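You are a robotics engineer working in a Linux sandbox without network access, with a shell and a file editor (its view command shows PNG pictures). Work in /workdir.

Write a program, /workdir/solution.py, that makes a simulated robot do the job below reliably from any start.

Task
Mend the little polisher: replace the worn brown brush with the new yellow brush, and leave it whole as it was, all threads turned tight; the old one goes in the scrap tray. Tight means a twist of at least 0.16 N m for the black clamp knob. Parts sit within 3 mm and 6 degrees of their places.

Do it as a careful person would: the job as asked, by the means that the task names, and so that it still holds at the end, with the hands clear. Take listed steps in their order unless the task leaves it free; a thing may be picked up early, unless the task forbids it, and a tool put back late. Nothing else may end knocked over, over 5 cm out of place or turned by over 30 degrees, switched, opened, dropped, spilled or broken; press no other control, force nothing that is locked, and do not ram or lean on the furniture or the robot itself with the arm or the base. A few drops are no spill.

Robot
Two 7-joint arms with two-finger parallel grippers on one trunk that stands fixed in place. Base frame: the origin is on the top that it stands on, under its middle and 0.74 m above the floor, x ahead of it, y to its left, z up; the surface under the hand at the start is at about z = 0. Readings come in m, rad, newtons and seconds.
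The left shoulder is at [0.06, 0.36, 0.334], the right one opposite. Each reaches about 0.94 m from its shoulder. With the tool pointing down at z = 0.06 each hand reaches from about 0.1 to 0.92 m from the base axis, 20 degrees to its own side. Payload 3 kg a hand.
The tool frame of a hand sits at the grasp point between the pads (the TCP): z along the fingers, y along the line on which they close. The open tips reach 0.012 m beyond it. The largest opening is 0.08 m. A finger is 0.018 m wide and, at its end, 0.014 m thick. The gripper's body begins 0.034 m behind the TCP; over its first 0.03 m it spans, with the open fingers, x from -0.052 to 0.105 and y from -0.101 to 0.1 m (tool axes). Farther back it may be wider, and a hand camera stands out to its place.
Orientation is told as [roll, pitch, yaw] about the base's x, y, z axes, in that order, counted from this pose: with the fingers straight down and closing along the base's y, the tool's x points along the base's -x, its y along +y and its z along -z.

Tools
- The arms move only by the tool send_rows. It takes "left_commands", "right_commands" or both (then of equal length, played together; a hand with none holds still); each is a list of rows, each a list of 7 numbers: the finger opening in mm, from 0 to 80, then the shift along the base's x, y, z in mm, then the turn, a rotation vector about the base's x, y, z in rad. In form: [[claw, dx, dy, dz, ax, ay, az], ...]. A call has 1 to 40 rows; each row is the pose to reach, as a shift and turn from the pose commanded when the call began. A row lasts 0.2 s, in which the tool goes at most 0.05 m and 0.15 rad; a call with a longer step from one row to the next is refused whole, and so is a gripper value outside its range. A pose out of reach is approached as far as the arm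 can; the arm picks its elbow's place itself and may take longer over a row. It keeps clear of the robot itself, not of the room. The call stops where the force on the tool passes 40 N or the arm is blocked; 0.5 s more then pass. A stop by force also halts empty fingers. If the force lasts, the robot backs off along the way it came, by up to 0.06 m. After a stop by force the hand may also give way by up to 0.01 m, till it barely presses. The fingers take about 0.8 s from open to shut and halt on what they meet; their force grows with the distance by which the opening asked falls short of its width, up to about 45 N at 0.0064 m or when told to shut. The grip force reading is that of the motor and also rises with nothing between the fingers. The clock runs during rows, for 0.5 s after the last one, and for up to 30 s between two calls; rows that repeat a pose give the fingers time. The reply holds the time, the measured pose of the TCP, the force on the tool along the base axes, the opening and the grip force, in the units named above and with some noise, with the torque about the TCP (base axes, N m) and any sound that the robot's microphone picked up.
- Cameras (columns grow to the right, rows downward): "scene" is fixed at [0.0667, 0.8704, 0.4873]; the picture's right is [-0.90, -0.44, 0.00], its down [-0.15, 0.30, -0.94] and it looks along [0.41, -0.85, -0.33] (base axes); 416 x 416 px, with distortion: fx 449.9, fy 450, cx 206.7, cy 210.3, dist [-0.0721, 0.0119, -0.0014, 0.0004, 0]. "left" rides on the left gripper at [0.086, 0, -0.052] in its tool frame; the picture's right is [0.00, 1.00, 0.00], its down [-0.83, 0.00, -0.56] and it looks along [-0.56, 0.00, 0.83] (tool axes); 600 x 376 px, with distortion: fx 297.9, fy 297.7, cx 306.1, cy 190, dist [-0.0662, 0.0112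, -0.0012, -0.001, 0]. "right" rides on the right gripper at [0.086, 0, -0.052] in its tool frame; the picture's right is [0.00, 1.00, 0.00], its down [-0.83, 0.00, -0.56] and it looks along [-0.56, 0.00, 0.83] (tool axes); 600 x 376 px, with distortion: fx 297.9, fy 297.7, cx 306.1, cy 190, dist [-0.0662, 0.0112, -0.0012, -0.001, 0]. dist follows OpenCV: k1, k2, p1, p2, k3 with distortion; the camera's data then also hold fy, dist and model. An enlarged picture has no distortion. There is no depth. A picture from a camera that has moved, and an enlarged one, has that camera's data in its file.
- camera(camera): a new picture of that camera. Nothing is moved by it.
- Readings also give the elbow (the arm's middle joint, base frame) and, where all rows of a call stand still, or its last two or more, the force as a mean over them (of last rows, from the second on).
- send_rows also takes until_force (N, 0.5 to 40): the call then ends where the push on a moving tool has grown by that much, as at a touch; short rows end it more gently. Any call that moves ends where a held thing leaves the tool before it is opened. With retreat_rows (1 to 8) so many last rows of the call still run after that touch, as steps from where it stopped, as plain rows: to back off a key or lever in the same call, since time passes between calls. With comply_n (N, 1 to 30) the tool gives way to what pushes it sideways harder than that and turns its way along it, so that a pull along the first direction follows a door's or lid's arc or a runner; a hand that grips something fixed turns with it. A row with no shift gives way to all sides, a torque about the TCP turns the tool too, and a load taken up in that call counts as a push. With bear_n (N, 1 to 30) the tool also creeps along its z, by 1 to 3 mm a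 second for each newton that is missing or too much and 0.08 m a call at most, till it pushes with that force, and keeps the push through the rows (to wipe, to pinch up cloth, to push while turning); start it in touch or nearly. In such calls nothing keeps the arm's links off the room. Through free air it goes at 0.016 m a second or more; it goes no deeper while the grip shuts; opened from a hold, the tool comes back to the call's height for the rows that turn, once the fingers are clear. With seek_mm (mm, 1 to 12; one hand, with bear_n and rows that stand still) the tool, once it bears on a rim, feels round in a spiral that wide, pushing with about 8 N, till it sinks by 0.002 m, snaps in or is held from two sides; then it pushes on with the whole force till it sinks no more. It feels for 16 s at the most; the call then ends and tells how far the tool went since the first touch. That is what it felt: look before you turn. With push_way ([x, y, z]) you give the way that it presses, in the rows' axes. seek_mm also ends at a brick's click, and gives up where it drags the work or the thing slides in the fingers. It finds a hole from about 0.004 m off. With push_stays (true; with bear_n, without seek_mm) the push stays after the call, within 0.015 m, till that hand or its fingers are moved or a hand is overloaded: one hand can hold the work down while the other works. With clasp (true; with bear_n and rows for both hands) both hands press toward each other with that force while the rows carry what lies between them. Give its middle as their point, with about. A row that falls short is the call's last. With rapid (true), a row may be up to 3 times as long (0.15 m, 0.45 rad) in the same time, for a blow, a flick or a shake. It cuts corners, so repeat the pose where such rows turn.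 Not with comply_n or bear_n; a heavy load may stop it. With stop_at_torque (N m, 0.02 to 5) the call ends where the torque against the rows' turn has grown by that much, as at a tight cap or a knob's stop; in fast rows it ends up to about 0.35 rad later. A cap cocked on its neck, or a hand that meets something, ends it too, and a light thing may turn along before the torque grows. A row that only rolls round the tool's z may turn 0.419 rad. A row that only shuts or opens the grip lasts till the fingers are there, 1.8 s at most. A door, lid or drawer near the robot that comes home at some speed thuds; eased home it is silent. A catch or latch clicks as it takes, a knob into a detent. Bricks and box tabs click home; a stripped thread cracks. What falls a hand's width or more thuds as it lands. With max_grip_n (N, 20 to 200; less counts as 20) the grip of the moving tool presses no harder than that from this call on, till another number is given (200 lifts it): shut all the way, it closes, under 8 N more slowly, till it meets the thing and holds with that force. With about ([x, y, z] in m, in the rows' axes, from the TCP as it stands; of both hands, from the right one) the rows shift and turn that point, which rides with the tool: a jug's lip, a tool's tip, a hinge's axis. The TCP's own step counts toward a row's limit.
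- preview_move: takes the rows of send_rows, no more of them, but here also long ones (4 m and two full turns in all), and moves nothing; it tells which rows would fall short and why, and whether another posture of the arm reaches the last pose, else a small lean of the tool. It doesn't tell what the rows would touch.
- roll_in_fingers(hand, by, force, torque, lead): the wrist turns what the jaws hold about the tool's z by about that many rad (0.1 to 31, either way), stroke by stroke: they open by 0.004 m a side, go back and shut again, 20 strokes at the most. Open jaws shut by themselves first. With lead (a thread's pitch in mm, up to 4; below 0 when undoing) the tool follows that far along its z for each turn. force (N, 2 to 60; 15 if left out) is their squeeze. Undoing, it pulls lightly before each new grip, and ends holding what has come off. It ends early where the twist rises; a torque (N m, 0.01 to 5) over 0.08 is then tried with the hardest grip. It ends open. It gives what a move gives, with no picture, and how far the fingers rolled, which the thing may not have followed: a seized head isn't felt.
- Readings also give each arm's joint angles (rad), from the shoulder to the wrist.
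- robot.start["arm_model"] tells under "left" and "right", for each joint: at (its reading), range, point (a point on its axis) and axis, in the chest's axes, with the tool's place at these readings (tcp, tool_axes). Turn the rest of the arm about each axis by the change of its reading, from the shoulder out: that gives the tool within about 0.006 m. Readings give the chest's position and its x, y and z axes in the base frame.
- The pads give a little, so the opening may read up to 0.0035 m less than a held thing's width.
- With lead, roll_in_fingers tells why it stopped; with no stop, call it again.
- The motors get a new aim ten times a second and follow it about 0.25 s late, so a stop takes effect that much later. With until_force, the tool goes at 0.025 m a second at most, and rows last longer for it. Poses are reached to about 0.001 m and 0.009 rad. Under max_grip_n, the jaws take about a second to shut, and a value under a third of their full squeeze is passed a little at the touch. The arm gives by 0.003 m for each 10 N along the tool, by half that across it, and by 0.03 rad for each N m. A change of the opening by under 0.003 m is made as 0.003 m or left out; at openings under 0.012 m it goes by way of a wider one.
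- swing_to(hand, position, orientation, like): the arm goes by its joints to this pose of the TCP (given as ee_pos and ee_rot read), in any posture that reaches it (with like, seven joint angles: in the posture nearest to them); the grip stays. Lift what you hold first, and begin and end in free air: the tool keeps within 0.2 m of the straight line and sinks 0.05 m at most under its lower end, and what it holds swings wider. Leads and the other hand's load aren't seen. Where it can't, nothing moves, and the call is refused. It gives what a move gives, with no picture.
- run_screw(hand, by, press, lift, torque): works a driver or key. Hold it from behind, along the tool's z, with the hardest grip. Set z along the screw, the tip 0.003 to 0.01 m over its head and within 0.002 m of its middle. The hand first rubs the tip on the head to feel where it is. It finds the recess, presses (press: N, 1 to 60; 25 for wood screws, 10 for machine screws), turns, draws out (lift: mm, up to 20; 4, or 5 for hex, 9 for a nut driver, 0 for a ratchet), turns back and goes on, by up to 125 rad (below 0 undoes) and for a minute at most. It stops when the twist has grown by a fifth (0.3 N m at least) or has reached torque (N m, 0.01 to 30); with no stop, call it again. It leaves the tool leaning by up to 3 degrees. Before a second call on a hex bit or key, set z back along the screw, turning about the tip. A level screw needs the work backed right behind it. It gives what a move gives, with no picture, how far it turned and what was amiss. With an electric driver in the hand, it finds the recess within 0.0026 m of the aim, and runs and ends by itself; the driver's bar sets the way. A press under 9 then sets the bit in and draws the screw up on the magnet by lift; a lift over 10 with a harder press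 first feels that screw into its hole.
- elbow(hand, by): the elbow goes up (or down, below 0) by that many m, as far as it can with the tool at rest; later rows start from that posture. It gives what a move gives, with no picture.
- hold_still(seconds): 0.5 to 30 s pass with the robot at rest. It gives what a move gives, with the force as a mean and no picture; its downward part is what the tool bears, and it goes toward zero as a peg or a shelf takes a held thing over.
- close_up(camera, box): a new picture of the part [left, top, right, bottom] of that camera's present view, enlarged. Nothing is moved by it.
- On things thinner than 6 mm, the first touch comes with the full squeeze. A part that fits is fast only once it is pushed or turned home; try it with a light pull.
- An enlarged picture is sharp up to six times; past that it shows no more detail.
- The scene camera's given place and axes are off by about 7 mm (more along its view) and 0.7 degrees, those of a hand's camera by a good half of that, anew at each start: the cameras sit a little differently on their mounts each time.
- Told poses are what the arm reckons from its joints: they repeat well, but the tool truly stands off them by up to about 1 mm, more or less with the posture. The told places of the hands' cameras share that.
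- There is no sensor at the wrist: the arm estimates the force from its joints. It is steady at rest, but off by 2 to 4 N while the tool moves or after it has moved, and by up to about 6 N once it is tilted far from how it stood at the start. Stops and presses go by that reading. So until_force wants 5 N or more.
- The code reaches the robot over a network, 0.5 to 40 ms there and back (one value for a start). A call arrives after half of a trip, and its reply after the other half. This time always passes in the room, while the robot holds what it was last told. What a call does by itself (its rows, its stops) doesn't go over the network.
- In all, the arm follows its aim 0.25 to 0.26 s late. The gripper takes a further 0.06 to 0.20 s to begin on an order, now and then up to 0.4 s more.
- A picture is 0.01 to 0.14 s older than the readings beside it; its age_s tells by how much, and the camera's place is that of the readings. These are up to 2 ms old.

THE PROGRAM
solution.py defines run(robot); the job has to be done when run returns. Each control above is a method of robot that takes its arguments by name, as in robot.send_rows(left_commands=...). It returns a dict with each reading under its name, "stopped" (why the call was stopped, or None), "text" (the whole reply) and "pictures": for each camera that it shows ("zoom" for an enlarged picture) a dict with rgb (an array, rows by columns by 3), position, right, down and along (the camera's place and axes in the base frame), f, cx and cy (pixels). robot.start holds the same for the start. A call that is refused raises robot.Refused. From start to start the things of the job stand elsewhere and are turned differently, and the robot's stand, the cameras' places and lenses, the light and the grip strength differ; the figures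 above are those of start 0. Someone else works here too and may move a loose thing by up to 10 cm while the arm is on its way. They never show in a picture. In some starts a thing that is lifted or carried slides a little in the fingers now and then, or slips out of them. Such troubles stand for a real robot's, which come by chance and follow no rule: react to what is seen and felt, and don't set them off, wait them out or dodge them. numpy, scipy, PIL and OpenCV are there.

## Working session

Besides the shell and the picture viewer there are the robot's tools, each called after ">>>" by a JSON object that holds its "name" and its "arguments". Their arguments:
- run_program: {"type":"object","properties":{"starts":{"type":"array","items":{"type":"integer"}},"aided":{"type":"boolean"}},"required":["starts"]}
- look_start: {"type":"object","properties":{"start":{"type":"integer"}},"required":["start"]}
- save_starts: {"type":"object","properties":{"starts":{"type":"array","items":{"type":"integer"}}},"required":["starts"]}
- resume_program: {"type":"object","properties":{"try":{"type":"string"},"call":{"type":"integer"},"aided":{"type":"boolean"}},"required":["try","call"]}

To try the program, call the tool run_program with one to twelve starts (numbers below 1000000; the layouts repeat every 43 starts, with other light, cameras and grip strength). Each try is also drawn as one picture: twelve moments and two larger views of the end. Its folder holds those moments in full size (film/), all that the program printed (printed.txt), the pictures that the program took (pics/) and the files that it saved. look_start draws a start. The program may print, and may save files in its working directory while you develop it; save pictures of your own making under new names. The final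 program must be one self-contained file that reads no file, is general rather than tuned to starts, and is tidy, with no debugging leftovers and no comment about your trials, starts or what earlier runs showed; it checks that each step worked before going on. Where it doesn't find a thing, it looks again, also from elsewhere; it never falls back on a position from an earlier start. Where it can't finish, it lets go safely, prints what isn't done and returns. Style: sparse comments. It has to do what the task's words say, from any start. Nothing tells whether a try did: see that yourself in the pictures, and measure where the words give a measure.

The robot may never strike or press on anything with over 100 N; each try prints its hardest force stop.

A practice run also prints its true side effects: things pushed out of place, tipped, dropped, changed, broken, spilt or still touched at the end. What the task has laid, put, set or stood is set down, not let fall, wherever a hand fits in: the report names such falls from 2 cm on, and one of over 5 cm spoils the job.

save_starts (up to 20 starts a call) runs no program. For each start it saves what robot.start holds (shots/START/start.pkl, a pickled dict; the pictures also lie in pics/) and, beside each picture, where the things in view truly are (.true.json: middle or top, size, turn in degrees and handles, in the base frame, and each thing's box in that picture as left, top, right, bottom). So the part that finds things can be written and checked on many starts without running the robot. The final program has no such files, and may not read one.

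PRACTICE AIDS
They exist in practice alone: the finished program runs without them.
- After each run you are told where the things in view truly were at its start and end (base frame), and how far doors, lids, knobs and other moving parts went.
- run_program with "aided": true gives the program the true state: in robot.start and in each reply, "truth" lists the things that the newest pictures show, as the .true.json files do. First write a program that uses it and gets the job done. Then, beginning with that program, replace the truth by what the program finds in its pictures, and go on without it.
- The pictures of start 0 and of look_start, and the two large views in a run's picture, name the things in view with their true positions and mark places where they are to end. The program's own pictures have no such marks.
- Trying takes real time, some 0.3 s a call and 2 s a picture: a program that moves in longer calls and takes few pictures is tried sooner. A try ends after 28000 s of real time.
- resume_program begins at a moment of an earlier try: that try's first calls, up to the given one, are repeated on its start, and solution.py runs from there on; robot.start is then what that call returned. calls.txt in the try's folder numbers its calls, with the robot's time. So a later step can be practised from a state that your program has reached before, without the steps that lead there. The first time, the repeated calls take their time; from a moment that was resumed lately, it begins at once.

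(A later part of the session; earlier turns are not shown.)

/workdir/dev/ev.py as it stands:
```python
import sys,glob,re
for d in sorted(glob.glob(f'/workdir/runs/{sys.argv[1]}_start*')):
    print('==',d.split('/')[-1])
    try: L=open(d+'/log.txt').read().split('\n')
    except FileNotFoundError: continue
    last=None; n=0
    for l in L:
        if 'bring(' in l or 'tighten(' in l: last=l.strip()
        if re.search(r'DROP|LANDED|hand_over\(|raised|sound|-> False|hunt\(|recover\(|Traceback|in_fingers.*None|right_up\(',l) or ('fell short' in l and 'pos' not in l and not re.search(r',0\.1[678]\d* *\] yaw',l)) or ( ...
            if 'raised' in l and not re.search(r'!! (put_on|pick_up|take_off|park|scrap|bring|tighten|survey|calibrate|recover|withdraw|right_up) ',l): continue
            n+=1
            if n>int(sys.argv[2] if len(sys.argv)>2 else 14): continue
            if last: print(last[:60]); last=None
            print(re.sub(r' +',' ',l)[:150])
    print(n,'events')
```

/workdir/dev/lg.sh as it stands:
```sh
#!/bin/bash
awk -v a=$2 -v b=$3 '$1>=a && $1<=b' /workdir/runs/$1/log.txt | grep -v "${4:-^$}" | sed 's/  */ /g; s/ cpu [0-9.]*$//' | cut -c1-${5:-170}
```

>>> {"name": "run_program", "arguments": {"starts": [202,211,313,314,315,316,317,318,319,320,322,323], "aided": true}}

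```text
start 202: the program ran to its end; ended at 745 s after 403 calls; force stops 0; side effects: none; picture: runs/033_start202/film.png
truly, at the start (base frame, m): little polisher middle [0.276, -0.144, 0.085], turned -110.0 degrees; new yellow brush middle [0.236, -0.392, 0.015], turned -6.0 degrees; black shine brush middle [0.276, -0.144, 0.102], turned -110.0 degrees; cream buffing wheel middle [0.276, -0.144, 0.131], turned -110.0 degrees; steel flange middle [0.276, -0.144, 0.152], turned -110.0 degrees; black clamp knob middle [0.276, -0.144, 0.169], turned -110.0 degrees; worn brown brush middle [0.276, -0.144, 0.061], turned -110.0 degrees; scrap tray top [0.26, 0.135, 0.004], turned -90.0 degrees; polisher leaflet middle [0.593, -0.117, 0.133], turned -97.0 degrees
truly, at the end (base frame, m): little polisher middle [0.276, -0.144, 0.085], turned -110.0 degrees; new yellow brush middle [0.276, -0.144, 0.061], turned 44.0 degrees; black shine brush middle [0.276, -0.144, 0.102], turned -124.0 degrees; cream buffing wheel middle [0.276, -0.144, 0.131], turned -108.0 degrees; steel flange middle [0.276, -0.144, 0.152], turned 139.0 degrees; black clamp knob middle [0.276, -0.144, 0.169], turned -172.0 degrees; worn brown brush middle [0.257, 0.14, 0.019], turned 148.0 degrees
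The polisher is mended.
calls 403 pics 57 time 745.0 cpu 16

start 211: the program ran to its end; ended at 740 s after 389 calls; force stops 0; side effects: none; picture: runs/033_start211/film.png
truly, at the start (base frame, m): little polisher middle [0.316, 0.022, 0.085], turned -44.0 degrees; new yellow brush middle [0.329, -0.221, 0.015], turned 66.0 degrees; black shine brush middle [0.316, 0.022, 0.102], turned -44.0 degrees; cream buffing wheel middle [0.316, 0.022, 0.131], turned -44.0 degrees; steel flange middle [0.316, 0.022, 0.152], turned -44.0 degrees; black clamp knob middle [0.316, 0.022, 0.169], turned -44.0 degrees; worn brown brush middle [0.316, 0.022, 0.061], turned -44.0 degrees; scrap tray top [0.26, 0.235, 0.004], turned -90.0 degrees; polisher leaflet middle [0.553, -0.057, 0.133], turned -91.0 degrees
truly, at the end (base frame, m): little polisher middle [0.316, 0.022, 0.085], turned -45.0 degrees; new yellow brush middle [0.317, 0.022, 0.061], turned -8.0 degrees; black shine brush middle [0.317, 0.022, 0.102], turned -41.0 degrees; cream buffing wheel middle [0.317, 0.022, 0.131], turned -41.0 degrees; steel flange middle [0.316, 0.022, 0.152], turned -42.0 degrees; black clamp knob middle [0.316, 0.022, 0.169], turned -86.0 degrees; worn brown brush middle [0.256, 0.235, 0.019], turned -46.0 degrees; scrap tray top [0.26, 0.235, 0.004], turned -90.0 degrees
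The polisher is mended.
calls 389 pics 57 time 740.1 cpu 16

start 313: the program ran to its end; ended at 811 s after 409 calls; force stops 0; side effects: none; picture: runs/033_start313/film.png
truly, at the start (base frame, m): little polisher middle [0.254, -0.068, 0.085], turned -98.0 degrees; new yellow brush middle [0.204, -0.302, 0.015], turned -2.0 degrees; black shine brush middle [0.254, -0.068, 0.102], turned -98.0 degrees; cream buffing wheel middle [0.254, -0.068, 0.131], turned -98.0 degrees; steel flange middle [0.254, -0.068, 0.152], turned -98.0 degrees; black clamp knob middle [0.254, -0.068, 0.169], turned -98.0 degrees; scrap tray top [0.26, 0.135, 0.004], turned -90.0 degrees; polisher leaflet middle [0.524, -0.012, 0.133], turned -99.0 degrees; waterproofing spray can middle [0.71, 0.43, 0.095], turned -90.0 degrees; leather grease tin middle [0.69, 0.32, 0.018], turned -60.0 degrees
truly, at the end (base frame, m): little polisher middle [0.254, -0.068, 0.085], turned -99.0 degrees; new yellow brush middle [0.254, -0.068, 0.061], turned 33.0 degrees; black shine brush middle [0.253, -0.068, 0.102], turned -14.0 degrees; cream buffing wheel middle [0.253, -0.068, 0.131], turned -97.0 degrees; steel flange middle [0.253, -0.068, 0.152], turned -91.0 degrees; black clamp knob middle [0.254, -0.068, 0.169], turned -173.0 degrees; worn brown brush middle [0.256, 0.136, 0.019], turned 176.0 degrees; scrap tray top [0.26, 0.135, 0.004], turned -90.0 degrees
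The polisher is mended.
calls 409 pics 64 time 811.3 cpu 17

start 314: the program ran to its end; ended at 758 s after 354 calls; force stops 0; side effects: none; picture: runs/033_start314/film.png
truly, at the start (base frame, m): little polisher middle [0.207, -0.116, 0.085], turned -113.0 degrees; new yellow brush middle [0.446, -0.187, 0.015], turned -166.0 degrees; black shine brush middle [0.207, -0.116, 0.102], turned -113.0 degrees; cream buffing wheel middle [0.207, -0.116, 0.131], turned -113.0 degrees; steel flange middle [0.207, -0.116, 0.152], turned -113.0 degrees; black clamp knob middle [0.207, -0.116, 0.169], turned -113.0 degrees; worn brown brush middle [0.207, -0.116, 0.061], turned -113.0 degrees; scrap tray top [0.26, 0.135, 0.004], turned -90.0 degrees; polisher leaflet middle [0.639, -0.106, 0.133], turned -90.0 degrees
truly, at the end (base frame, m): little polisher middle [0.207, -0.115, 0.085], turned -113.0 degrees; new yellow brush middle [0.207, -0.116, 0.061], turned 47.0 degrees; black shine brush middle [0.207, -0.116, 0.102], turned -105.0 degrees; cream buffing wheel middle [0.207, -0.115, 0.131], turned -113.0 degrees; steel flange middle [0.207, -0.115, 0.152], turned -126.0 degrees; black clamp knob middle [0.207, -0.115, 0.169], turned -58.0 degrees; worn brown brush middle [0.257, 0.135, 0.019], turned 169.0 degrees; scrap tray top [0.26, 0.135, 0.004], turned -90.0 degrees
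The polisher is mended.
calls 354 pics 57 time 758.4 cpu 14

start 315: the program ran to its end; ended at 769 s after 354 calls; force stops 0; side effects: none; picture: runs/033_start315/film.png
truly, at the start (base frame, m): little polisher middle [0.3, -0.092, 0.085], turned -124.0 degrees; new yellow brush middle [0.036, -0.122, 0.015], turned 178.0 degrees; black shine brush middle [0.3, -0.092, 0.102], turned -124.0 degrees; cream buffing wheel middle [0.3, -0.092, 0.131], turned -124.0 degrees; steel flange middle [0.3, -0.092, 0.152], turned -124.0 degrees; black clamp knob middle [0.3, -0.092, 0.169], turned -124.0 degrees; worn brown brush middle [0.3, -0.092, 0.061], turned -124.0 degrees; scrap tray top [0.21, 0.135, 0.004], turned -90.0 degrees; polisher leaflet middle [0.556, -0.13, 0.133], turned -89.0 degrees; shoelace box middle [0.65, -0.58, 0.05], turned -97.0 degrees; leather grease tin middle [0.64, 0.32, 0.018], turned -60.0 degrees; waterproofing spray can middle [0.66, 0.43, 0.095], turned -90.0 degrees
truly, at the end (base frame, m): little polisher middle [0.3, -0.092, 0.085], turned -124.0 degrees; new yellow brush middle [0.299, -0.093, 0.061], turned -125.0 degrees; black shine brush middle [0.3, -0.093, 0.102], turned -125.0 degrees; cream buffing wheel middle [0.3, -0.093, 0.131], turned -130.0 degrees; steel flange middle [0.299, -0.093, 0.152], turned -119.0 degrees; black clamp knob middle [0.3, -0.092, 0.169], turned 129.0 degrees; worn brown brush middle [0.208, 0.137, 0.019], turned 139.0 degrees; scrap tray top [0.21, 0.135, 0.004], turned -90.0 degrees
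The polisher is mended.
calls 354 pics 61 time 769.3 cpu 15

start 316: the program ran to its end; ended at 830 s after 379 calls; force stops 0; side effects: none; picture: runs/033_start316/film.png
truly, at the start (base frame, m): little polisher middle [0.332, 0.001, 0.085], turned -84.0 degrees; new yellow brush middle [0.112, -0.144, 0.015], turned 176.0 degrees; black shine brush middle [0.332, 0.001, 0.102], turned -84.0 degrees; cream buffing wheel middle [0.332, 0.001, 0.131], turned -84.0 degrees; steel flange middle [0.332, 0.001, 0.152], turned -84.0 degrees; black clamp knob middle [0.332, 0.001, 0.169], turned -84.0 degrees; worn brown brush middle [0.332, 0.001, 0.061], turned -84.0 degrees; scrap tray top [0.26, 0.235, 0.004], turned -90.0 degrees; polisher leaflet middle [0.575, 0.082, 0.133], turned -105.0 degrees
truly, at the end (base frame, m): little polisher middle [0.332, 0.001, 0.085], turned -84.0 degrees; new yellow brush middle [0.332, 0.0, 0.061], turned 8.0 degrees; black shine brush middle [0.331, 0.001, 0.102], turned -78.0 degrees; cream buffing wheel middle [0.331, 0.001, 0.131], turned -79.0 degrees; steel flange middle [0.331, 0.001, 0.152], turned -76.0 degrees; black clamp knob middle [0.332, 0.001, 0.169], turned -152.0 degrees; worn brown brush middle [0.257, 0.24, 0.019], turned 90.0 degrees; scrap tray top [0.26, 0.235, 0.004], turned -90.0 degrees
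The polisher is mended.
calls 379 pics 57 time 830.0 cpu 15

start 317: the program ran to its end; ended at 804 s after 437 calls; force stops 0; side effects: none; picture: runs/033_start317/film.png
truly, at the start (base frame, m): little polisher middle [0.249, -0.143, 0.085], turned -85.0 degrees; new yellow brush middle [0.233, -0.359, 0.015], turned 33.0 degrees; black shine brush middle [0.249, -0.143, 0.102], turned -85.0 degrees; cream buffing wheel middle [0.249, -0.143, 0.131], turned -85.0 degrees; steel flange middle [0.249, -0.143, 0.152], turned -85.0 degrees; black clamp knob middle [0.249, -0.143, 0.169], turned -85.0 degrees; worn brown brush middle [0.249, -0.143, 0.061], turned -85.0 degrees; polisher leaflet middle [0.593, -0.088, 0.133], turned -83.0 degrees; shoelace box middle [0.7, -0.58, 0.05], turned -97.0 degrees
truly, at the end (base frame, m): little polisher middle [0.249, -0.143, 0.085], turned -85.0 degrees; new yellow brush middle [0.249, -0.143, 0.061], turned 83.0 degrees; black shine brush middle [0.249, -0.143, 0.102], turned -78.0 degrees; cream buffing wheel middle [0.248, -0.143, 0.131], turned -154.0 degrees; steel flange middle [0.248, -0.143, 0.152], turned -87.0 degrees; black clamp knob middle [0.249, -0.143, 0.169], turned 31.0 degrees; worn brown brush middle [0.257, 0.136, 0.019], turned 175.0 degrees
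The polisher is mended.
calls 437 pics 72 time 804.0 cpu 19

start 318: the program ran to its end; ended at 808 s after 461 calls; force stops 0; side effects: none; picture: runs/033_start318/film.png
truly, at the start (base frame, m): little polisher middle [0.218, -0.116, 0.085], turned -50.0 degrees; new yellow brush middle [0.335, -0.314, 0.015], turned 59.0 degrees; black shine brush middle [0.218, -0.116, 0.102], turned -50.0 degrees; cream buffing wheel middle [0.218, -0.116, 0.131], turned -50.0 degrees; steel flange middle [0.218, -0.116, 0.152], turned -50.0 degrees; black clamp knob middle [0.218, -0.116, 0.169], turned -50.0 degrees; worn brown brush middle [0.218, -0.116, 0.061], turned -50.0 degrees; scrap tray top [0.26, 0.135, 0.004], turned -90.0 degrees; polisher leaflet middle [0.522, 0.017, 0.133], turned -84.0 degrees; leather grease tin middle [0.69, 0.32, 0.018], turned -60.0 degrees; waterproofing spray can middle [0.71, 0.43, 0.095], turned -90.0 degrees
truly, at the end (base frame, m): little polisher middle [0.218, -0.116, 0.085], turned -50.0 degrees; new yellow brush middle [0.218, -0.117, 0.061], turned 29.0 degrees; black shine brush middle [0.218, -0.117, 0.102], turned -43.0 degrees; cream buffing wheel middle [0.218, -0.117, 0.131], turned -60.0 degrees; steel flange middle [0.218, -0.116, 0.152], turned 36.0 degrees; black clamp knob middle [0.218, -0.116, 0.169], turned -110.0 degrees
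The polisher is mended.
calls 461 pics 72 time 807.5 cpu 21

start 319: the program ran to its end; ended at 728 s after 393 calls; force stops 0; side effects: none; picture: runs/033_start319/film.png
truly, at the start (base frame, m): little polisher middle [0.237, -0.153, 0.085], turned -130.0 degrees; new yellow brush middle [0.271, -0.361, 0.015], turned 84.0 degrees; black shine brush middle [0.237, -0.153, 0.102], turned -130.0 degrees; cream buffing wheel middle [0.237, -0.153, 0.131], turned -130.0 degrees; steel flange middle [0.237, -0.153, 0.152], turned -130.0 degrees; black clamp knob middle [0.237, -0.153, 0.169], turned -130.0 degrees; worn brown brush middle [0.237, -0.153, 0.061], turned -130.0 degrees; scrap tray top [0.26, 0.085, 0.004], turned -90.0 degrees; polisher leaflet middle [0.595, -0.017, 0.133], turned -92.0 degrees
truly, at the end (base frame, m): little polisher middle [0.237, -0.153, 0.085], turned -131.0 degrees; new yellow brush middle [0.237, -0.153, 0.061], turned 133.0 degrees; black shine brush middle [0.237, -0.153, 0.102], turned 35.0 degrees; cream buffing wheel middle [0.237, -0.153, 0.131], turned -135.0 degrees; steel flange middle [0.237, -0.153, 0.152], turned -129.0 degrees; black clamp knob middle [0.237, -0.153, 0.169], turned -12.0 degrees; worn brown brush middle [0.258, 0.089, 0.019], turned 66.0 degrees; scrap tray top [0.26, 0.085, 0.004], turned -90.0 degrees
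The polisher is mended.
calls 393 pics 57 time 727.9 cpu 14

start 320: the program ran to its end; ended at 746 s after 425 calls; force stops 0; side effects: none; picture: runs/033_start320/film.png
truly, at the start (base frame, m): little polisher middle [0.273, -0.072, 0.085], turned -131.0 degrees; new yellow brush middle [0.32, -0.293, 0.015], turned -33.0 degrees; black shine brush middle [0.273, -0.072, 0.102], turned -131.0 degrees; cream buffing wheel middle [0.273, -0.072, 0.131], turned -131.0 degrees; steel flange middle [0.273, -0.072, 0.152], turned -131.0 degrees; black clamp knob middle [0.273, -0.072, 0.169], turned -131.0 degrees; worn brown brush middle [0.273, -0.072, 0.061], turned -131.0 degrees; scrap tray top [0.26, 0.235, 0.004], turned -90.0 degrees; polisher leaflet middle [0.571, -0.063, 0.133], turned -88.0 degrees; shoelace box middle [0.7, -0.48, 0.05], turned -97.0 degrees
truly, at the end (base frame, m): little polisher middle [0.273, -0.072, 0.085], turned -131.0 degrees; new yellow brush middle [0.273, -0.072, 0.061], turned -34.0 degrees; black shine brush middle [0.273, -0.073, 0.102], turned -133.0 degrees; cream buffing wheel middle [0.272, -0.073, 0.131], turned -126.0 degrees; steel flange middle [0.273, -0.073, 0.152], turned -103.0 degrees; black clamp knob middle [0.273, -0.072, 0.169], turned 155.0 degrees; worn brown brush middle [0.256, 0.236, 0.019], turned 166.0 degrees
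The polisher is mended.
calls 425 pics 62 time 746.3 cpu 17

start 322: the program ran to its end; ended at 737 s after 393 calls; force stops 0; side effects: none; picture: runs/033_start322/film.png
truly, at the start (base frame, m): little polisher middle [0.176, -0.078, 0.085], turned -68.0 degrees; new yellow brush middle [0.303, -0.303, 0.015], turned 81.0 degrees; black shine brush middle [0.176, -0.078, 0.102], turned -68.0 degrees; cream buffing wheel middle [0.176, -0.078, 0.131], turned -68.0 degrees; steel flange middle [0.176, -0.078, 0.152], turned -68.0 degrees; black clamp knob middle [0.176, -0.078, 0.169], turned -68.0 degrees; worn brown brush middle [0.176, -0.078, 0.061], turned -68.0 degrees; scrap tray top [0.26, 0.135, 0.004], turned -90.0 degrees; polisher leaflet middle [0.515, -0.224, 0.133], turned -80.0 degrees; shoelace box middle [0.7, -0.58, 0.05], turned -97.0 degrees
truly, at the end (base frame, m): little polisher middle [0.176, -0.078, 0.085], turned -69.0 degrees; new yellow brush middle [0.176, -0.078, 0.061], turned 33.0 degrees; black shine brush middle [0.176, -0.078, 0.102], turned -111.0 degrees; cream buffing wheel middle [0.176, -0.078, 0.131], turned 47.0 degrees; steel flange middle [0.176, -0.078, 0.152], turned -89.0 degrees; black clamp knob middle [0.176, -0.078, 0.169], turned -131.0 degrees; worn brown brush middle [0.257, 0.133, 0.019], turned -100.0 degrees; scrap tray top [0.26, 0.135, 0.004], turned -90.0 degrees
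The polisher is mended.
calls 393 pics 57 time 736.7 cpu 16

start 323: the program ran to its end; ended at 727 s after 398 calls; force stops 0; side effects: none; picture: runs/033_start323/film.png
truly, at the start (base frame, m): little polisher middle [0.222, -0.203, 0.085], turned -140.0 degrees; black shine brush middle [0.222, -0.203, 0.102], turned -140.0 degrees; cream buffing wheel middle [0.222, -0.203, 0.131], turned -140.0 degrees; steel flange middle [0.222, -0.203, 0.152], turned -140.0 degrees; black clamp knob middle [0.222, -0.203, 0.169], turned -140.0 degrees; worn brown brush middle [0.222, -0.203, 0.061], turned -140.0 degrees; scrap tray top [0.26, 0.035, 0.004], turned -90.0 degrees; polisher leaflet middle [0.611, -0.216, 0.133], turned -80.0 degrees; leather grease tin middle [0.69, 0.22, 0.018], turned -60.0 degrees
truly, at the end (base frame, m): little polisher middle [0.222, -0.204, 0.085], turned -140.0 degrees; new yellow brush middle [0.222, -0.203, 0.061], turned -134.0 degrees; black shine brush middle [0.222, -0.203, 0.102], turned -135.0 degrees; cream buffing wheel middle [0.222, -0.203, 0.131], turned -125.0 degrees; steel flange middle [0.222, -0.203, 0.152], turned 99.0 degrees; black clamp knob middle [0.222, -0.204, 0.169], turned 155.0 degrees; worn brown brush middle [0.255, 0.037, 0.019], turned 117.0 degrees; scrap tray top [0.26, 0.035, 0.004], turned -90.0 degrees
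The polisher is mended.
calls 398 pics 57 time 727.2 cpu 15
```

```bash
cd /workdir && python3 dev/ev.py 033 8; grep -h "roll(" runs/033_start*/log.txt | sed 's/  */ /g' | grep -v "roll(.*,-12" | sed 's/the twist at the wrist rose to the torque asked for/TW/; s/ cpu.*//' | awk '{printf "%s ", $NF} END {print ""}'; for d in runs/033_start*; do awk '/put_on\(.*knob/{f=1} f&&/stop=/{n++} /catch_tip/{print FILENAME, n, $NF, $(NF-2); f=0;n=0}' $d/log.txt; done
```

```text
== 033_start202
340.5 #189 bring(worn brush,scrap tray)
 345.6 #191 find(spacer,(view25),[ 0.0749,-0.1239, 0. ],(0.1200,0.1200)) -> False spot=[ 0.0749,-0.1239, 0. ] err_mm=[0.9 0.1] cpu 0.0
378.4 #206 bring(yellow brush,polisher)
 390.7 #212 find(spacer,(view29),[ 0.0749,-0.1239, 0. ],(0.1200,0.1200)) -> False spot=[ 0.0749,-0.1239, 0. ] err_mm=[0.9 0.1] cpu 0.0
 404.5 #222 find(spacer,(view32),[ 0.0749,-0.1239, 0. ],(0.1200,0.1200)) -> False spot=[ 0.0749,-0.1239, 0. ] err_mm=[0.9 0.1] cpu 0.0
3 events
== 033_start211
0 events
== 033_start313
346.9 #197 bring(yellow brush,polisher)
 372.9 #213 find(spacer,(view32),[ 0.2739,-0.2251, 0. ],(0.1200,0.1200)) -> False spot=[ 0.2739,-0.2251, 0. ] err_mm=[-0.1 -0.1] cpu 0.0
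426.9 #243 bring(black brush,polisher)
 440.6 #252 grasp(right,black brush,0.0300) -> False cpu 0.0
 440.6 #252 !! pick_up raised Again line 1152
 443.2 #254 !! pick_up raised Again line 1131
 451.6 #259 [swing_to left pos=[0.1242,0.591 ,0.4201] F=[-0.3, 0.4, 0.2] w=0.0550 stop=refused: it found no way there; nothing moved]
 461.1 #261 [fell short left at [0.0466,0.1759,0.363 ] yaw -2.07 wanted [0.0179,0.1838,0.36 ] rot 0.18 q [ 0.883,-0.983, 0.806, 2.611, 0.077, 1.93 ,-0
 461.1 #261 vault(left,[0.0179,0.1838,0.22 ],-2.2553,0.7854) -> fell short cpu 0.0
 469.7 #265 !! pick_up raised Again line 620
16 events
== 033_start314
558.4 #326   tighten(left)
 572.4 #336 [send_rows left pos=[ 0.207 ,-0.1159, 0.1787] F=[-0.9, 0.7,-1.8] w=0.0374 stop=stopped in row 4 (left hand): the torque grew by the amount
1 events
== 033_start315
 28.3 #22 find(yellow brush,(view2,view4,view5,view6),(0.3200,0),(0.3200,0.6800)) -> False cpu 0.1
 45.2 #32 find(yellow brush,(view2,view4,view5,view6,view7,view8),(0.3200,0),(0.3200,0.6800)) -> False cpu 0.1
561.3 #331   tighten(left)
 567.3 #336 [send_rows left pos=[ 0.2995,-0.0919, 0.1796] F=[ 0.5, 1.6,-0.5] w=0.0378 stop=stopped in row 3 (left hand): the torque grew by the amount
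3 events
== 033_start316
353.1 #191 bring(worn brush,scrap tray)
 363.1 #194 find(spacer,(view25),[ 0.4013,-0.2749, 0. ],(0.1200,0.1200)) -> False spot=[ 0.4013,-0.2749, 0. ] err_mm=[0.3 1.1] cpu 0.0
635.8 #338   tighten(right)
 676.1 #363 [send_rows right pos=[0.3322,0.0015,0.1771] F=[ 0.4,-0.1, 1.1] w=0.0382 stop=stopped in row 5 (right hand): the torque grew by the amount 
2 events
== 033_start317
 29.4 #22 find(polisher,(view2,view4,view5,view6),(0.3200,0),(0.3200,0.6800)) -> False cpu 0.9
492.5 #276 bring(buffing wheel,polisher)
 503.6 #284 grasp(left,buffing wheel,0.0300) -> False cpu 0.0
 503.6 #284 !! pick_up raised Again line 1152
 506.2 #286 !! pick_up raised Again line 1131
 535.2 #301 measure_spindle(view52) -> False spot=[ 0.2489,-0.1429,-1.4769] err_mm=[-0.1 0.1] cpu 0.1
 535.2 #301 hunt(right,polisher,[ 0.2489,-0.1429,-1.4769])
 537.6 #303 find(polisher,(view53),[ 0.3489,-0.1429, 0.38 ],(0.3500,0.3500)) -> False spot=[ 0.2489,-0.1429,-1.4769] err_mm=[-0.1 0.1] cpu 0.2
 545.1 #306 find(polisher,(view54),[0.3214,0.0435,0.38 ],(0.3500,0.3500)) -> False spot=[ 0.2489,-0.1429,-1.4769] err_mm=[-0.1 0.1] cpu 0.1
12 events
== 033_start318
397.6 #228 bring(spacer,polisher)
 410.7 #238 [send_rows left pos=[ 0.3498,-0.2008, 0.1747] F=[ 0.3,-1. ,-1.6] w=0.0199 stop=stopped in row 6 (left hand): the held thing left the tool;
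 410.7 #238 !! put_on raised Slip <<run_path>.Arm object at 0x7fee5d3352b0> line 568
 410.7 #238 recover(spacer,left,[ 0.3498,-0.2008, 0.1747])
 414.4 #241 find(spacer,(view37),[ 0.3498,-0.2008, 0.1747],(0.1300,0.1300)) -> False cpu 0.1
 414.4 #241 hunt(left,spacer,[ 0.3498,-0.2008, 0.1747])
 421.3 #245 find(spacer,(view38),[ 0.4498,-0.2008, 0.38 ],(0.3500,0.3500)) -> False cpu 1.4
 425.1 #247 find(spacer,(view39),[ 0.4223,-0.0144, 0.38 ],(0.3500,0.3500)) -> False cpu 0.8
 429.9 #249 find(spacer,(view40),[ 0.4223,-0.3872, 0.38 ],(0.3500,0.3500)) -> False cpu 0.7
14 events
== 033_start319
0 events
== 033_start320
232.2 #142 bring(buffing wheel,None)
 248.5 #150 [send_rows left pos=[ 0.2728,-0.0722, 0.2119] F=[ 1.5, 2. ,-1.6] w=0.0205 stop=stopped in row 1 (left hand): the held thing left the tool;
 248.5 #150 !! park raised Slip <<run_path>.Arm object at 0x7f5447b392b0> line 568
 248.5 #150 recover(buffing wheel,left,[ 0.2728,-0.0722, 0.2119])
372.6 #213 bring(yellow brush,polisher)
 389.8 #224 [send_rows left pos=[ 0.3611,-0.2148, 0.2202] F=[ 1.1, 0.6,-1.5] w=0.0211 stop=stopped in row 12 (left hand): the held thing left the tool
 389.8 #224 [sound thud]
 389.8 #224 !! put_on raised Slip <<run_path>.Arm object at 0x7f5447b392b0> line 568
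 389.8 #224 recover(yellow brush,left,[ 0.3611,-0.2148, 0.2202])
7 events
== 033_start322
0 events
== 033_start323
514.3 #289 bring(flange,polisher)
 517.9 #291 find(worn brush,(view49),[0.2552,0.0366,0. ],(0.1200,0.1200)) -> False spot=[0.2552,0.0366,0. ] err_mm=[ 0.2 -0.4] cpu 0.0
1 events
(TW,7.7490) (TW,0.0170) (TW,7.6970) (TW,0.2970) (,14.9920) (TW,10.2280) (TW,0.2970) (,14.9920) (,14.9920) (TW,3.4910) (TW,0.0170) (,14.9920) (,14.9920) (TW,6.4400) (TW,0.2790) (,14.9920) (TW,10.0880) (TW,0.0000) (TW,7.7490) (TW,0.0350) (TW,7.0160) (TW,0.0000) (TW,7.7320) (TW,0.0350) (TW,7.4700) (TW,0.0000) (TW,7.5920) (TW,0.0170) (TW,7.5750) (TW,0.0170) 
runs/033_start202/log.txt 1 0.0 True
runs/033_start211/log.txt 3 0.1 True
runs/033_start313/log.txt 1 0.0 True
runs/033_start314/log.txt 2 0.1 True
runs/033_start315/log.txt 1 0.0 True
runs/033_start316/log.txt 1 0.0 True
runs/033_start317/log.txt 1 0.0 True
runs/033_start318/log.txt 1 0.0 True
runs/033_start319/log.txt 2 0.1 True
runs/033_start320/log.txt 1 0.0 True
runs/033_start322/log.txt 2 0.1 True
runs/033_start323/log.txt 1 0.0 True
```

View /workdir/runs/033_start318/film.png

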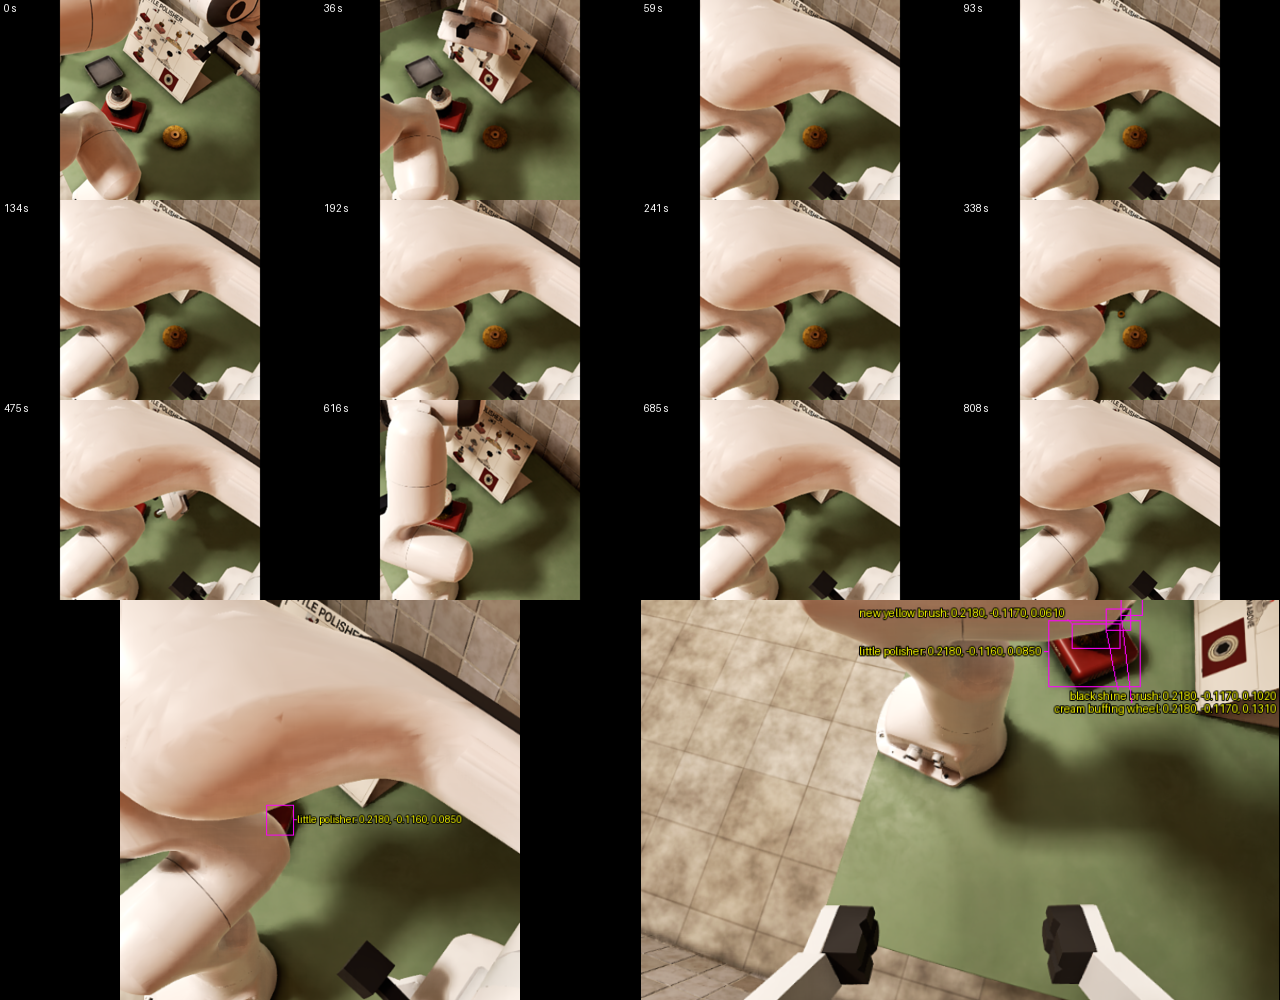

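```bash
cd /workdir && dev/lg.sh 033_start318 397 500 "fit(\|stop=.*force on" 170 | head -60; echo; dev/lg.sh 033_start317 520 580 "stop=.*force on" 170 | head -40
```

```text
 397.6 #228 bring(spacer,polisher)
 397.6 #228 choose(spacer,polisher) -> (left,0.7854,polisher)
 397.6 #228 pick_up(left,spacer,0.7854)
 397.6 #228 travel(left,[ 0.3503,-0.2008, 0.22 ],-0.3433,0.7854)
 401.4 #230 find(spacer,(view34),[ 0.3503,-0.2008, 0. ],(0.1300,0.1300)) -> True spot=[ 0.3496,-0.2007, 0. ] err_mm=[ 0.6 -0.7]
 403.4 #232 measure_part(view35,spacer) -> spacer spot=[ 0.3496,-0.201 , 0. ] err_mm=[ 0.6 -1. ]
 407.6 #235 grasp(left,spacer,0.0290) -> True
 408.9 #236 pick_up -> True
 408.9 #236 put_on(left,spacer)
 408.9 #236 reach_spindle(left,spacer)
 408.9 #236 lookout(left,[ 0.2181,-0.1173, 0.075 ],0.0280,0.5489,0.7854)
 408.9 #237 travel(left,[ 0.2693,-0.086 , 0.22 ],0.5489,0.7854)
 410.7 #238 [send_rows left pos=[ 0.3498,-0.2008, 0.1747] F=[ 0.3,-1. ,-1.6] w=0.0199 stop=stopped in row 6 (left hand): the held thing left the tool; the comman]
 410.7 #238 !! travel raised Slip <<run_path>.Arm object at 0x7fee5d3352b0> line 568
 410.7 #238 !! lookout raised Slip <<run_path>.Arm object at 0x7fee5d3352b0> line 568
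 410.7 #238 !! reach_spindle raised Slip <<run_path>.Arm object at 0x7fee5d3352b0> line 568
 410.7 #238 !! put_on raised Slip <<run_path>.Arm object at 0x7fee5d3352b0> line 568
 410.7 #238 recover(spacer,left,[ 0.3498,-0.2008, 0.1747])
 414.4 #241 find(spacer,(view37),[ 0.3498,-0.2008, 0.1747],(0.1300,0.1300)) -> False
 414.4 #241 hunt(left,spacer,[ 0.3498,-0.2008, 0.1747])
 414.4 #241 travel(left,[ 0.4498,-0.2008, 0.38 ],-3.3636,0.6000)
 421.3 #244 vault(left,[ 0.4498,-0.2008, 0.38 ],-3.3636,0.6000) -> None
 421.3 #245 find(spacer,(view38),[ 0.4498,-0.2008, 0.38 ],(0.3500,0.3500)) -> False
 421.3 #245 travel(left,[ 0.4223,-0.0144, 0.38 ],-3.0521,0.6000)
 425.1 #247 find(spacer,(view39),[ 0.4223,-0.0144, 0.38 ],(0.3500,0.3500)) -> False
 425.1 #247 travel(left,[ 0.4223,-0.3872, 0.38 ],-3.5195,0.6000)
 429.9 #249 find(spacer,(view40),[ 0.4223,-0.3872, 0.38 ],(0.3500,0.3500)) -> False
 429.9 #249 travel(left,[ 0.247 ,-0.1389, 0.38 ],0.7375,0.6000)
 437.7 #252 vault(left,[ 0.247 ,-0.1389, 0.38 ],0.7375,0.6000) -> None
 437.7 #253 find(spacer,(view41),[ 0.247 ,-0.1389, 0.38 ],(0.3500,0.3500)) -> True spot=[ 0.3466,-0.0405,-0.7391] err_mm=[ 3.6 -1.5]
 437.7 #253 hunt -> True
 437.7 #253 find(spacer,(view37),[ 0.3466,-0.0405,-0.7391],(0.1200,0.1200)) -> False spot=[ 0.3466,-0.0405,-0.7391] err_mm=[ 3.6 -1.5]
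 437.7 #253 choose(spacer,polisher) -> (left,0.0000,None)
 437.7 #253 pick_up(left,spacer,0.0000)
 437.7 #253 travel(left,[ 0.3466,-0.0405, 0.22 ],-0.6499,0.0000)
 443.4 #255 find(spacer,(view42),[ 0.3466,-0.0405,-0.7391],(0.1300,0.1300)) -> True spot=[ 0.3465,-0.0419,-0.5179] err_mm=[ 3.5 -2.9]
 443.4 #255 find(spacer,(view42),[ 0.3465,-0.0419,-0.5179],(0.1200,0.1200)) -> False spot=[ 0.3465,-0.0419,-0.5179] err_mm=[ 3.5 -2.9]
 445.5 #257 measure_part(view43,spacer) -> spacer spot=[ 0.3497,-0.042 ,-0.1322] err_mm=[ 6.7 -3. ]
 446.6 #258 travel(left,[ 0.3497,-0.042 , 0.075 ],-0.1322,0.0000)
 455.7 #262 grasp(left,spacer,0.0290) -> True
 457.0 #263 pick_up -> False
 457.0 #263 park(left)
 457.0 #263 parking(left,spacer) -> ([ 0.35,-0.2 , 0. ],-0.3000)
 457.0 #263 set_down(left,[ 0.35,-0.2 , 0. ],0.0000,-0.3000)
 457.0 #263 travel(left,[ 0.35 ,-0.2 , 0.057],-0.3000,0.7854)
 472.1 #271 find(spacer,(view44),[ 0.35,-0.2 , 0. ],(0.1300,0.1300)) -> True spot=[ 0.3396,-0.1912, 0. ] err_mm=[ 0.6 -0.2]
 472.1 #271 set_down -> True
 472.1 #271 choose(spacer,polisher) -> (left,0.7854,polisher)
 472.1 #271 pick_up(left,spacer,0.7854)
 472.1 #271 travel(left,[ 0.3396,-0.1912, 0.22 ],-0.3515,0.7854)
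 473.4 #273 find(spacer,(view45),[ 0.3396,-0.1912, 0. ],(0.1300,0.1300)) -> True spot=[ 0.3396,-0.1909, 0. ] err_mm=[0.6 0.1]
 475.3 #275 measure_part(view46,spacer) -> spacer spot=[ 0.339 ,-0.1912, 0. ] err_mm=[ 0. -0.2]
 479.5 #278 grasp(left,spacer,0.0290) -> True
 480.8 #279 pick_up -> True
 480.8 #279 put_on(left,spacer)
 480.8 #279 reach_spindle(left,spacer)
 480.8 #279 lookout(left,[ 0.2181,-0.1173, 0.075 ],0.0280,0.5489,0.7854)
 480.8 #280 travel(left,[ 0.2693,-0.086 , 0.22 ],0.5489,0.7854)
 485.6 #282 lookout -> view48
 485.6 #282 measure_spindle(view48) -> True spot=[ 0.2177,-0.1173,-0.8682] err_mm=[-0.3 -1.3]

 522.3 #292 [off aim [-1.0507,-0.3616, 0. ] 0.006]
 522.3 #292 find(buffing wheel,(view49),[ 0.428 ,-0.2657, 0. ],(0.1300,0.1300)) -> True spot=[ 0.4287,-0.2671, 0. ] err_mm=[-0.3 -1.1]
 524.3 #294 fit(view50,buffing wheel,[ 0.4287,-0.2671, 0.0338],(0.0070,0.0070,0,0,0,0)) -> ([0.0001,0.001 ,0. ,0. ,0. ,0. ],0.6447)
 524.3 #294 measure_part(view50,buffing wheel) -> buffing wheel spot=[ 0.4288,-0.2661, 0. ] err_mm=[-0.2 -0.1]
 528.6 #297 grasp(right,buffing wheel,0.0300) -> True
 530.0 #298 pick_up -> True
 530.0 #298 put_on(right,buffing wheel)
 530.0 #298 reach_spindle(right,buffing wheel)
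 530.0 #298 lookout(right,[ 0.2489,-0.1429, 0.116 ],0.0280,0.8549,0.7854)
 530.0 #299 travel(right,[ 0.3211,-0.0599, 0.22 ],0.8549,0.7854)
 535.2 #301 lookout -> view52
 535.2 #301 fit(view52,black brush,[ 0.2489,-0.1429, 0.1208],(0.0030,0.0030,0,0,0,0)) -> ([-0. ,-0.0004, 0. , 0. , 0. , 0. ],0.3670)
 535.2 #301 measure_spindle(view52) -> False spot=[ 0.2489,-0.1429,-1.4769] err_mm=[-0.1 0.1]
 535.2 #301 hunt(right,polisher,[ 0.2489,-0.1429,-1.4769])
 535.2 #301 travel(right,[ 0.3489,-0.1429, 0.38 ],0.6446,0.6000)
 537.6 #303 find(polisher,(view53),[ 0.3489,-0.1429, 0.38 ],(0.3500,0.3500)) -> False spot=[ 0.2489,-0.1429,-1.4769] err_mm=[-0.1 0.1]
 537.6 #303 travel(right,[0.3214,0.0435,0.38 ],2.9461,0.6000)
 545.1 #306 find(polisher,(view54),[0.3214,0.0435,0.38 ],(0.3500,0.3500)) -> False spot=[ 0.2489,-0.1429,-1.4769] err_mm=[-0.1 0.1]
 545.1 #306 travel(right,[ 0.3214,-0.3293, 0.38 ],0.1171,0.6000)
 553.9 #309 find(polisher,(view55),[ 0.3214,-0.3293, 0.38 ],(0.3500,0.3500)) -> True spot=[ 0.2468,-0.1435,-1.4762] err_mm=[-2.2 -0.5]
 553.9 #309 hunt -> True
 553.9 #309 lookout(right,[ 0.2468,-0.1435, 0.116 ],0.0280,0.8592,0.7854)
 553.9 #310 travel(right,[ 0.3186,-0.0602, 0.22 ],0.8592,0.7854)
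 557.8 #312 lookout -> view57
 557.8 #312 fit(view57,black brush,[ 0.2468,-0.1435, 0.1208],(0.0030,0.0030,0,0,0,0)) -> ([ 0.0021,-0.0001, 0. , 0. , 0. , 0. ],0.3404)
 557.8 #312 measure_spindle(view57) -> False spot=[ 0.2468,-0.1435,-1.4762] err_mm=[-2.2 -0.5]
 557.8 #312 hunt(right,polisher,[ 0.2468,-0.1435,-1.4762])
 557.8 #312 travel(right,[ 0.3468,-0.1435, 0.38 ],0.6469,0.6000)
 560.2 #314 find(polisher,(view58),[ 0.3468,-0.1435, 0.38 ],(0.3500,0.3500)) -> False spot=[ 0.2468,-0.1435,-1.4762] err_mm=[-2.2 -0.5]
 560.2 #314 travel(right,[0.3193,0.0429,0.38 ],-0.8009,0.6000)
 565.1 #316 find(polisher,(view59),[0.3193,0.0429,0.38 ],(0.3500,0.3500)) -> False spot=[ 0.2468,-0.1435,-1.4762] err_mm=[-2.2 -0.5]
 565.1 #316 travel(right,[ 0.3193,-0.3299, 0.38 ],0.1160,0.6000)
 569.9 #318 find(polisher,(view60),[ 0.3193,-0.3299, 0.38 ],(0.3500,0.3500)) -> True spot=[ 0.2472,-0.144 ,-1.4671] err_mm=[-1.8 -1. ]
 569.9 #318 hunt -> True
 569.9 #318 lookout(right,[ 0.2472,-0.144 , 0.116 ],0.0280,0.8569,0.7854)
 569.9 #319 travel(right,[ 0.3192,-0.0609, 0.22 ],0.8569,0.7854)
 573.8 #321 lookout -> view62
 573.8 #321 fit(view62,black brush,[ 0.2472,-0.144 , 0.1208],(0.0030,0.0030,0,0,0,0)) -> ([0.0012,0.0007,0. ,0. ,0. ,0. ],0.3989)
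 573.8 #321 measure_spindle(view62) -> True spot=[ 0.2483,-0.1433,-1.4671] err_mm=[-0.7 -0.3]
 573.8 #321 reach_spindle -> 0.8569
```

```bash
cd /workdir && dev/lg.sh 033_start313 426 540 "fit(\|stop=.*force on" 190 | head -60; cat dev/off.py | head -60
```

```text
 426.9 #243 bring(black brush,polisher)
 426.9 #243 choose(black brush,polisher) -> (right,0.7854,polisher)
 426.9 #243 pick_up(right,black brush,0.7854)
 426.9 #243 travel(right,[0.0993,0.1747,0.22 ],-0.6025,0.7854)
 432.8 #246 find(black brush,(view39),[0.0993,0.1747,0. ],(0.1300,0.1300)) -> True spot=[0.0986,0.1749,0. ] err_mm=[-1.4 -0.1]
 434.8 #248 measure_part(view40,black brush) -> black brush spot=[0.0988,0.1749,0. ] err_mm=[-1.2 -0.1]
 440.6 #252 grasp(right,black brush,0.0300) -> False
 440.6 #252 !! pick_up raised Again line 1152
 440.6 #252 choose(black brush,polisher) -> (right,0.7854,polisher)
 440.6 #252 pick_up(right,black brush,0.7854)
 440.6 #252 travel(right,[0.0988,0.1749,0.22 ],-0.6017,0.7854)
 443.2 #254 find(black brush,(view41),[0.0988,0.1749,0. ],(0.1300,0.1300)) -> True spot=[0.0179,0.1838,0. ] err_mm=[-1.1 -0.2]
 443.2 #254 !! pick_up raised Again line 1131
 450.8 #257 vault(right,[ 0.1242,-0.5914, 0.42 ],-1.3000,0.7854) -> None
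 450.8 #257 choose(black brush,polisher) -> (left,0.7854,polisher)
 450.8 #257 pick_up(left,black brush,0.7854)
 450.8 #257 travel(left,[0.0179,0.1838,0.22 ],-2.2553,0.7854)
 451.6 #259 [swing_to left pos=[0.1242,0.591 ,0.4201] F=[-0.3, 0.4, 0.2] w=0.0550 stop=refused: it found no way there; nothing moved]
 461.1 #261 [fell short left at [0.0466,0.1759,0.363 ] yaw -2.07 wanted [0.0179,0.1838,0.36 ] rot 0.18 q [ 0.883,-0.983, 0.806, 2.611, 0.077, 1.93 ,-0.86 ]]
 461.1 #261 vault(left,[0.0179,0.1838,0.22 ],-2.2553,0.7854) -> fell short
 469.7 #265 vault(left,[0.1242,0.5912,0.42 ],1.3000,0.7854) -> None
 469.7 #265 !! baulk raised Again line 620
 469.7 #265 !! travel raised Again line 620
 469.7 #265 !! pick_up raised Again line 620
 469.7 #265 choose(black brush,polisher) -> (left,0.7854,polisher)
 469.7 #265 pick_up(left,black brush,0.7854)
 469.7 #265 travel(left,[0.0179,0.1838,0.22 ],-2.7053,0.7854)
 478.6 #268 vault(left,[0.0179,0.1838,0.22 ],-2.7053,0.7854) -> None
 478.6 #269 find(black brush,(view42),[0.0179,0.1838,0. ],(0.1300,0.1300)) -> True spot=[0.0188,0.1846,0. ] err_mm=[-0.2 0.6]
 480.6 #271 measure_part(view43,black brush) -> black brush spot=[0.0192,0.1838,0. ] err_mm=[ 0.2 -0.2]
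 484.8 #274 grasp(left,black brush,0.0300) -> True
 486.1 #275 pick_up -> True
 486.1 #275 put_on(left,black brush)
 486.1 #275 reach_spindle(left,black brush)
 486.1 #275 lookout(left,[ 0.2535,-0.0682, 0.087 ],0.0280,0.3538,0.7854)
 486.1 #276 travel(left,[ 0.3567,-0.0301, 0.22 ],0.3538,0.7854)
 488.8 #278 [swing_to left pos=[0.0193,0.1839,0.3596] F=[ 2.3,-0.6, 1.1] w=0.0300 stop=refused: it found no way there; nothing moved]
 491.1 #279 [fell short left at [0.0256,0.1624,0.3601] yaw -2.52 wanted [ 0.3567,-0.0301, 0.36 ] rot 2.87 q [ 2.075,-0.668, 0.017, 2.63 ,-0.309, 1.902,-0.424]]
 491.1 #279 vault(left,[ 0.3567,-0.0301, 0.22 ],0.3538,0.7854) -> fell short
 491.8 #281 [swing_to left pos=[0.0256,0.1625,0.3601] F=[ 1.4,-1. , 0.6] w=0.0300 stop=refused: it found no way there; nothing moved]
 493.2 #282 [fell short left at [0.0267,0.1623,0.361 ] yaw -2.51 wanted [0.1242,0.5912,0.42 ] rot 2.47 q [ 2.07 ,-0.668, 0.016, 2.628,-0.307, 1.904,-0.422]]
 493.2 #282 vault(left,[0.1242,0.5912,0.42 ],1.3000,0.7854) -> fell short
 501.1 #285 vault(left,[0.1242,0.5912,0.42 ],1.3000,0.7854) -> None
 501.1 #285 !! baulk raised Again line 620
 501.1 #285 !! travel raised Again line 620
 501.1 #285 !! lookout raised Again line 620
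 501.1 #285 !! reach_spindle raised Again line 620
 501.1 #285 !! put_on raised Again line 620
 501.1 #285 park(left)
 501.1 #285 parking(left,black brush) -> ([0.275,0.425,0. ],0.3000)
 501.1 #285 set_down(left,[0.275,0.425,0. ],0.0000,0.3000)
 501.1 #285 travel(left,[0.275 ,0.425 ,0.0738],0.3000,0.7854)
 513.9 #292 find(black brush,(view45),[0.275,0.425,0. ],(0.1300,0.1300)) -> True spot=[0.2756,0.4251,0. ] err_mm=[0.6 0.1]
 513.9 #292 set_down -> True
 513.9 #292 choose(black brush,polisher) -> (left,0.7854,polisher)
 513.9 #292 pick_up(left,black brush,0.7854)
 513.9 #292 travel(left,[0.2756,0.4251,0.22 ],0.2934,0.7854)
 515.2 #294 find(black brush,(view46),[0.2756,0.4251,0. ],(0.1300,0.1300)) -> True spot=[0.2757,0.4251,0. ] err_mm=[0.7 0.1]
 517.2 #296 measure_part(view47,black brush) -> black brush spot=[0.2754,0.4248,0. ] err_mm=[ 0.4 -0.2]
 521.5 #299 grasp(left,black brush,0.0300) -> True
import pickle,sys,time,json,glob
for f in ('a_head','b_kin','c_see'): exec(open(f'/workdir/dev/{f}.py').read())
np.set_printoptions(precision=2,suppress=True,linewidth=200)
NOM=np.r_[0.086,0,-0.052,Rot.from_matrix(np.array([[0,1,0],[-0.827,0,-0.562],[-0.562,0,0.827]]).T).as_rotvec()]
def dm(m): return np.r_[(m[:3]-NOM[:3])@Rot.from_rotvec(NOM[3:]).as_matrix()*1000, np.degrees((Rot.from_rotvec(m[3:]).inv()*Rot.from_rotvec(NOM[3:])).as_rotvec())]
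def fingers(view,w):
    for sd in (-1,1):
        view.hide(lattice([-0.011,0.011],sd*(w/2+np.array([0,0.016])),[-0.008,0.012]))
        view.hide(np.r_[lattice([-0.011,0.011],sd*(w/2+np.array([0.006,0.018])),[-0.006]),lattice([-0.013,0.013],sd*(w/2+np.array([0.012,0.04])),[-0.035])])
def overlay(view,part,centre,axes=np.eye(3),held=False,half=70,zoom=3,text=''):
    _,P,T,op=rims(view,part,centre,axes,held); px=view.pixels(P); mk,n,sh=view.marks(P,T,1.0)
    c=view.pixels(centre).round().astype(int); 
    im=np.pad(view.picture['rgb'],((200,200),(200,200),(0,0)))[max(c[1]+200-half,0):,max(c[0]+200-half,0):][:2*half,:2*half]
    im=np.pad(im,((0,2*half-im.shape[0]),(0,2*half-im.shape[1]),(0,0)))
    im=cv2.resize((255*(im/255)**0.7).astype(np.uint8),None,fx=zoom,fy=zoom,interpolation=cv2.INTER_CUBIC)[:,:,::-1].copy()
    ok=sh&(np.abs(((px-mk)*n).sum(1))<0.6)
    for p,o,k in zip(px,op&view.shows(px),ok):
        if o: cv2.circle(im,tuple(((p-c+half+0.5)*zoom).astype(int)),1,(0,255,0) if k else (0,0,255),-1)
    for i,t in enumerate(text.split('\n')): cv2.putText(im,t,(2,14+15*i),0,0.45,(0,255,255),1)
    return im
def sheet(ims,cols,path='/tmp/m.png'):
    ims=list(ims)
    while len(ims)%cols: ims.append(ims[0]*0)
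    cv2.imwrite(path,np.vstack([np.hstack(ims[i:i+cols]) for i in range(0,len(ims),cols)]))
PARTS={p.name:p for p in (WORN,YELLOW,BLACK,CREAM,SPACER,FLANGE,KNOB)}
def views(run):
    out={}
    for w in pickle.load(open(f'/workdir/runs/{run}/views.pkl','rb')):
        out[w['no']]=w
    return out
def mk(w,mask=True):
    v=View(w['picture'],w['pos'],w['rot'],w['mount'])
    if mask: fingers(v,w['width'])
    return v
```

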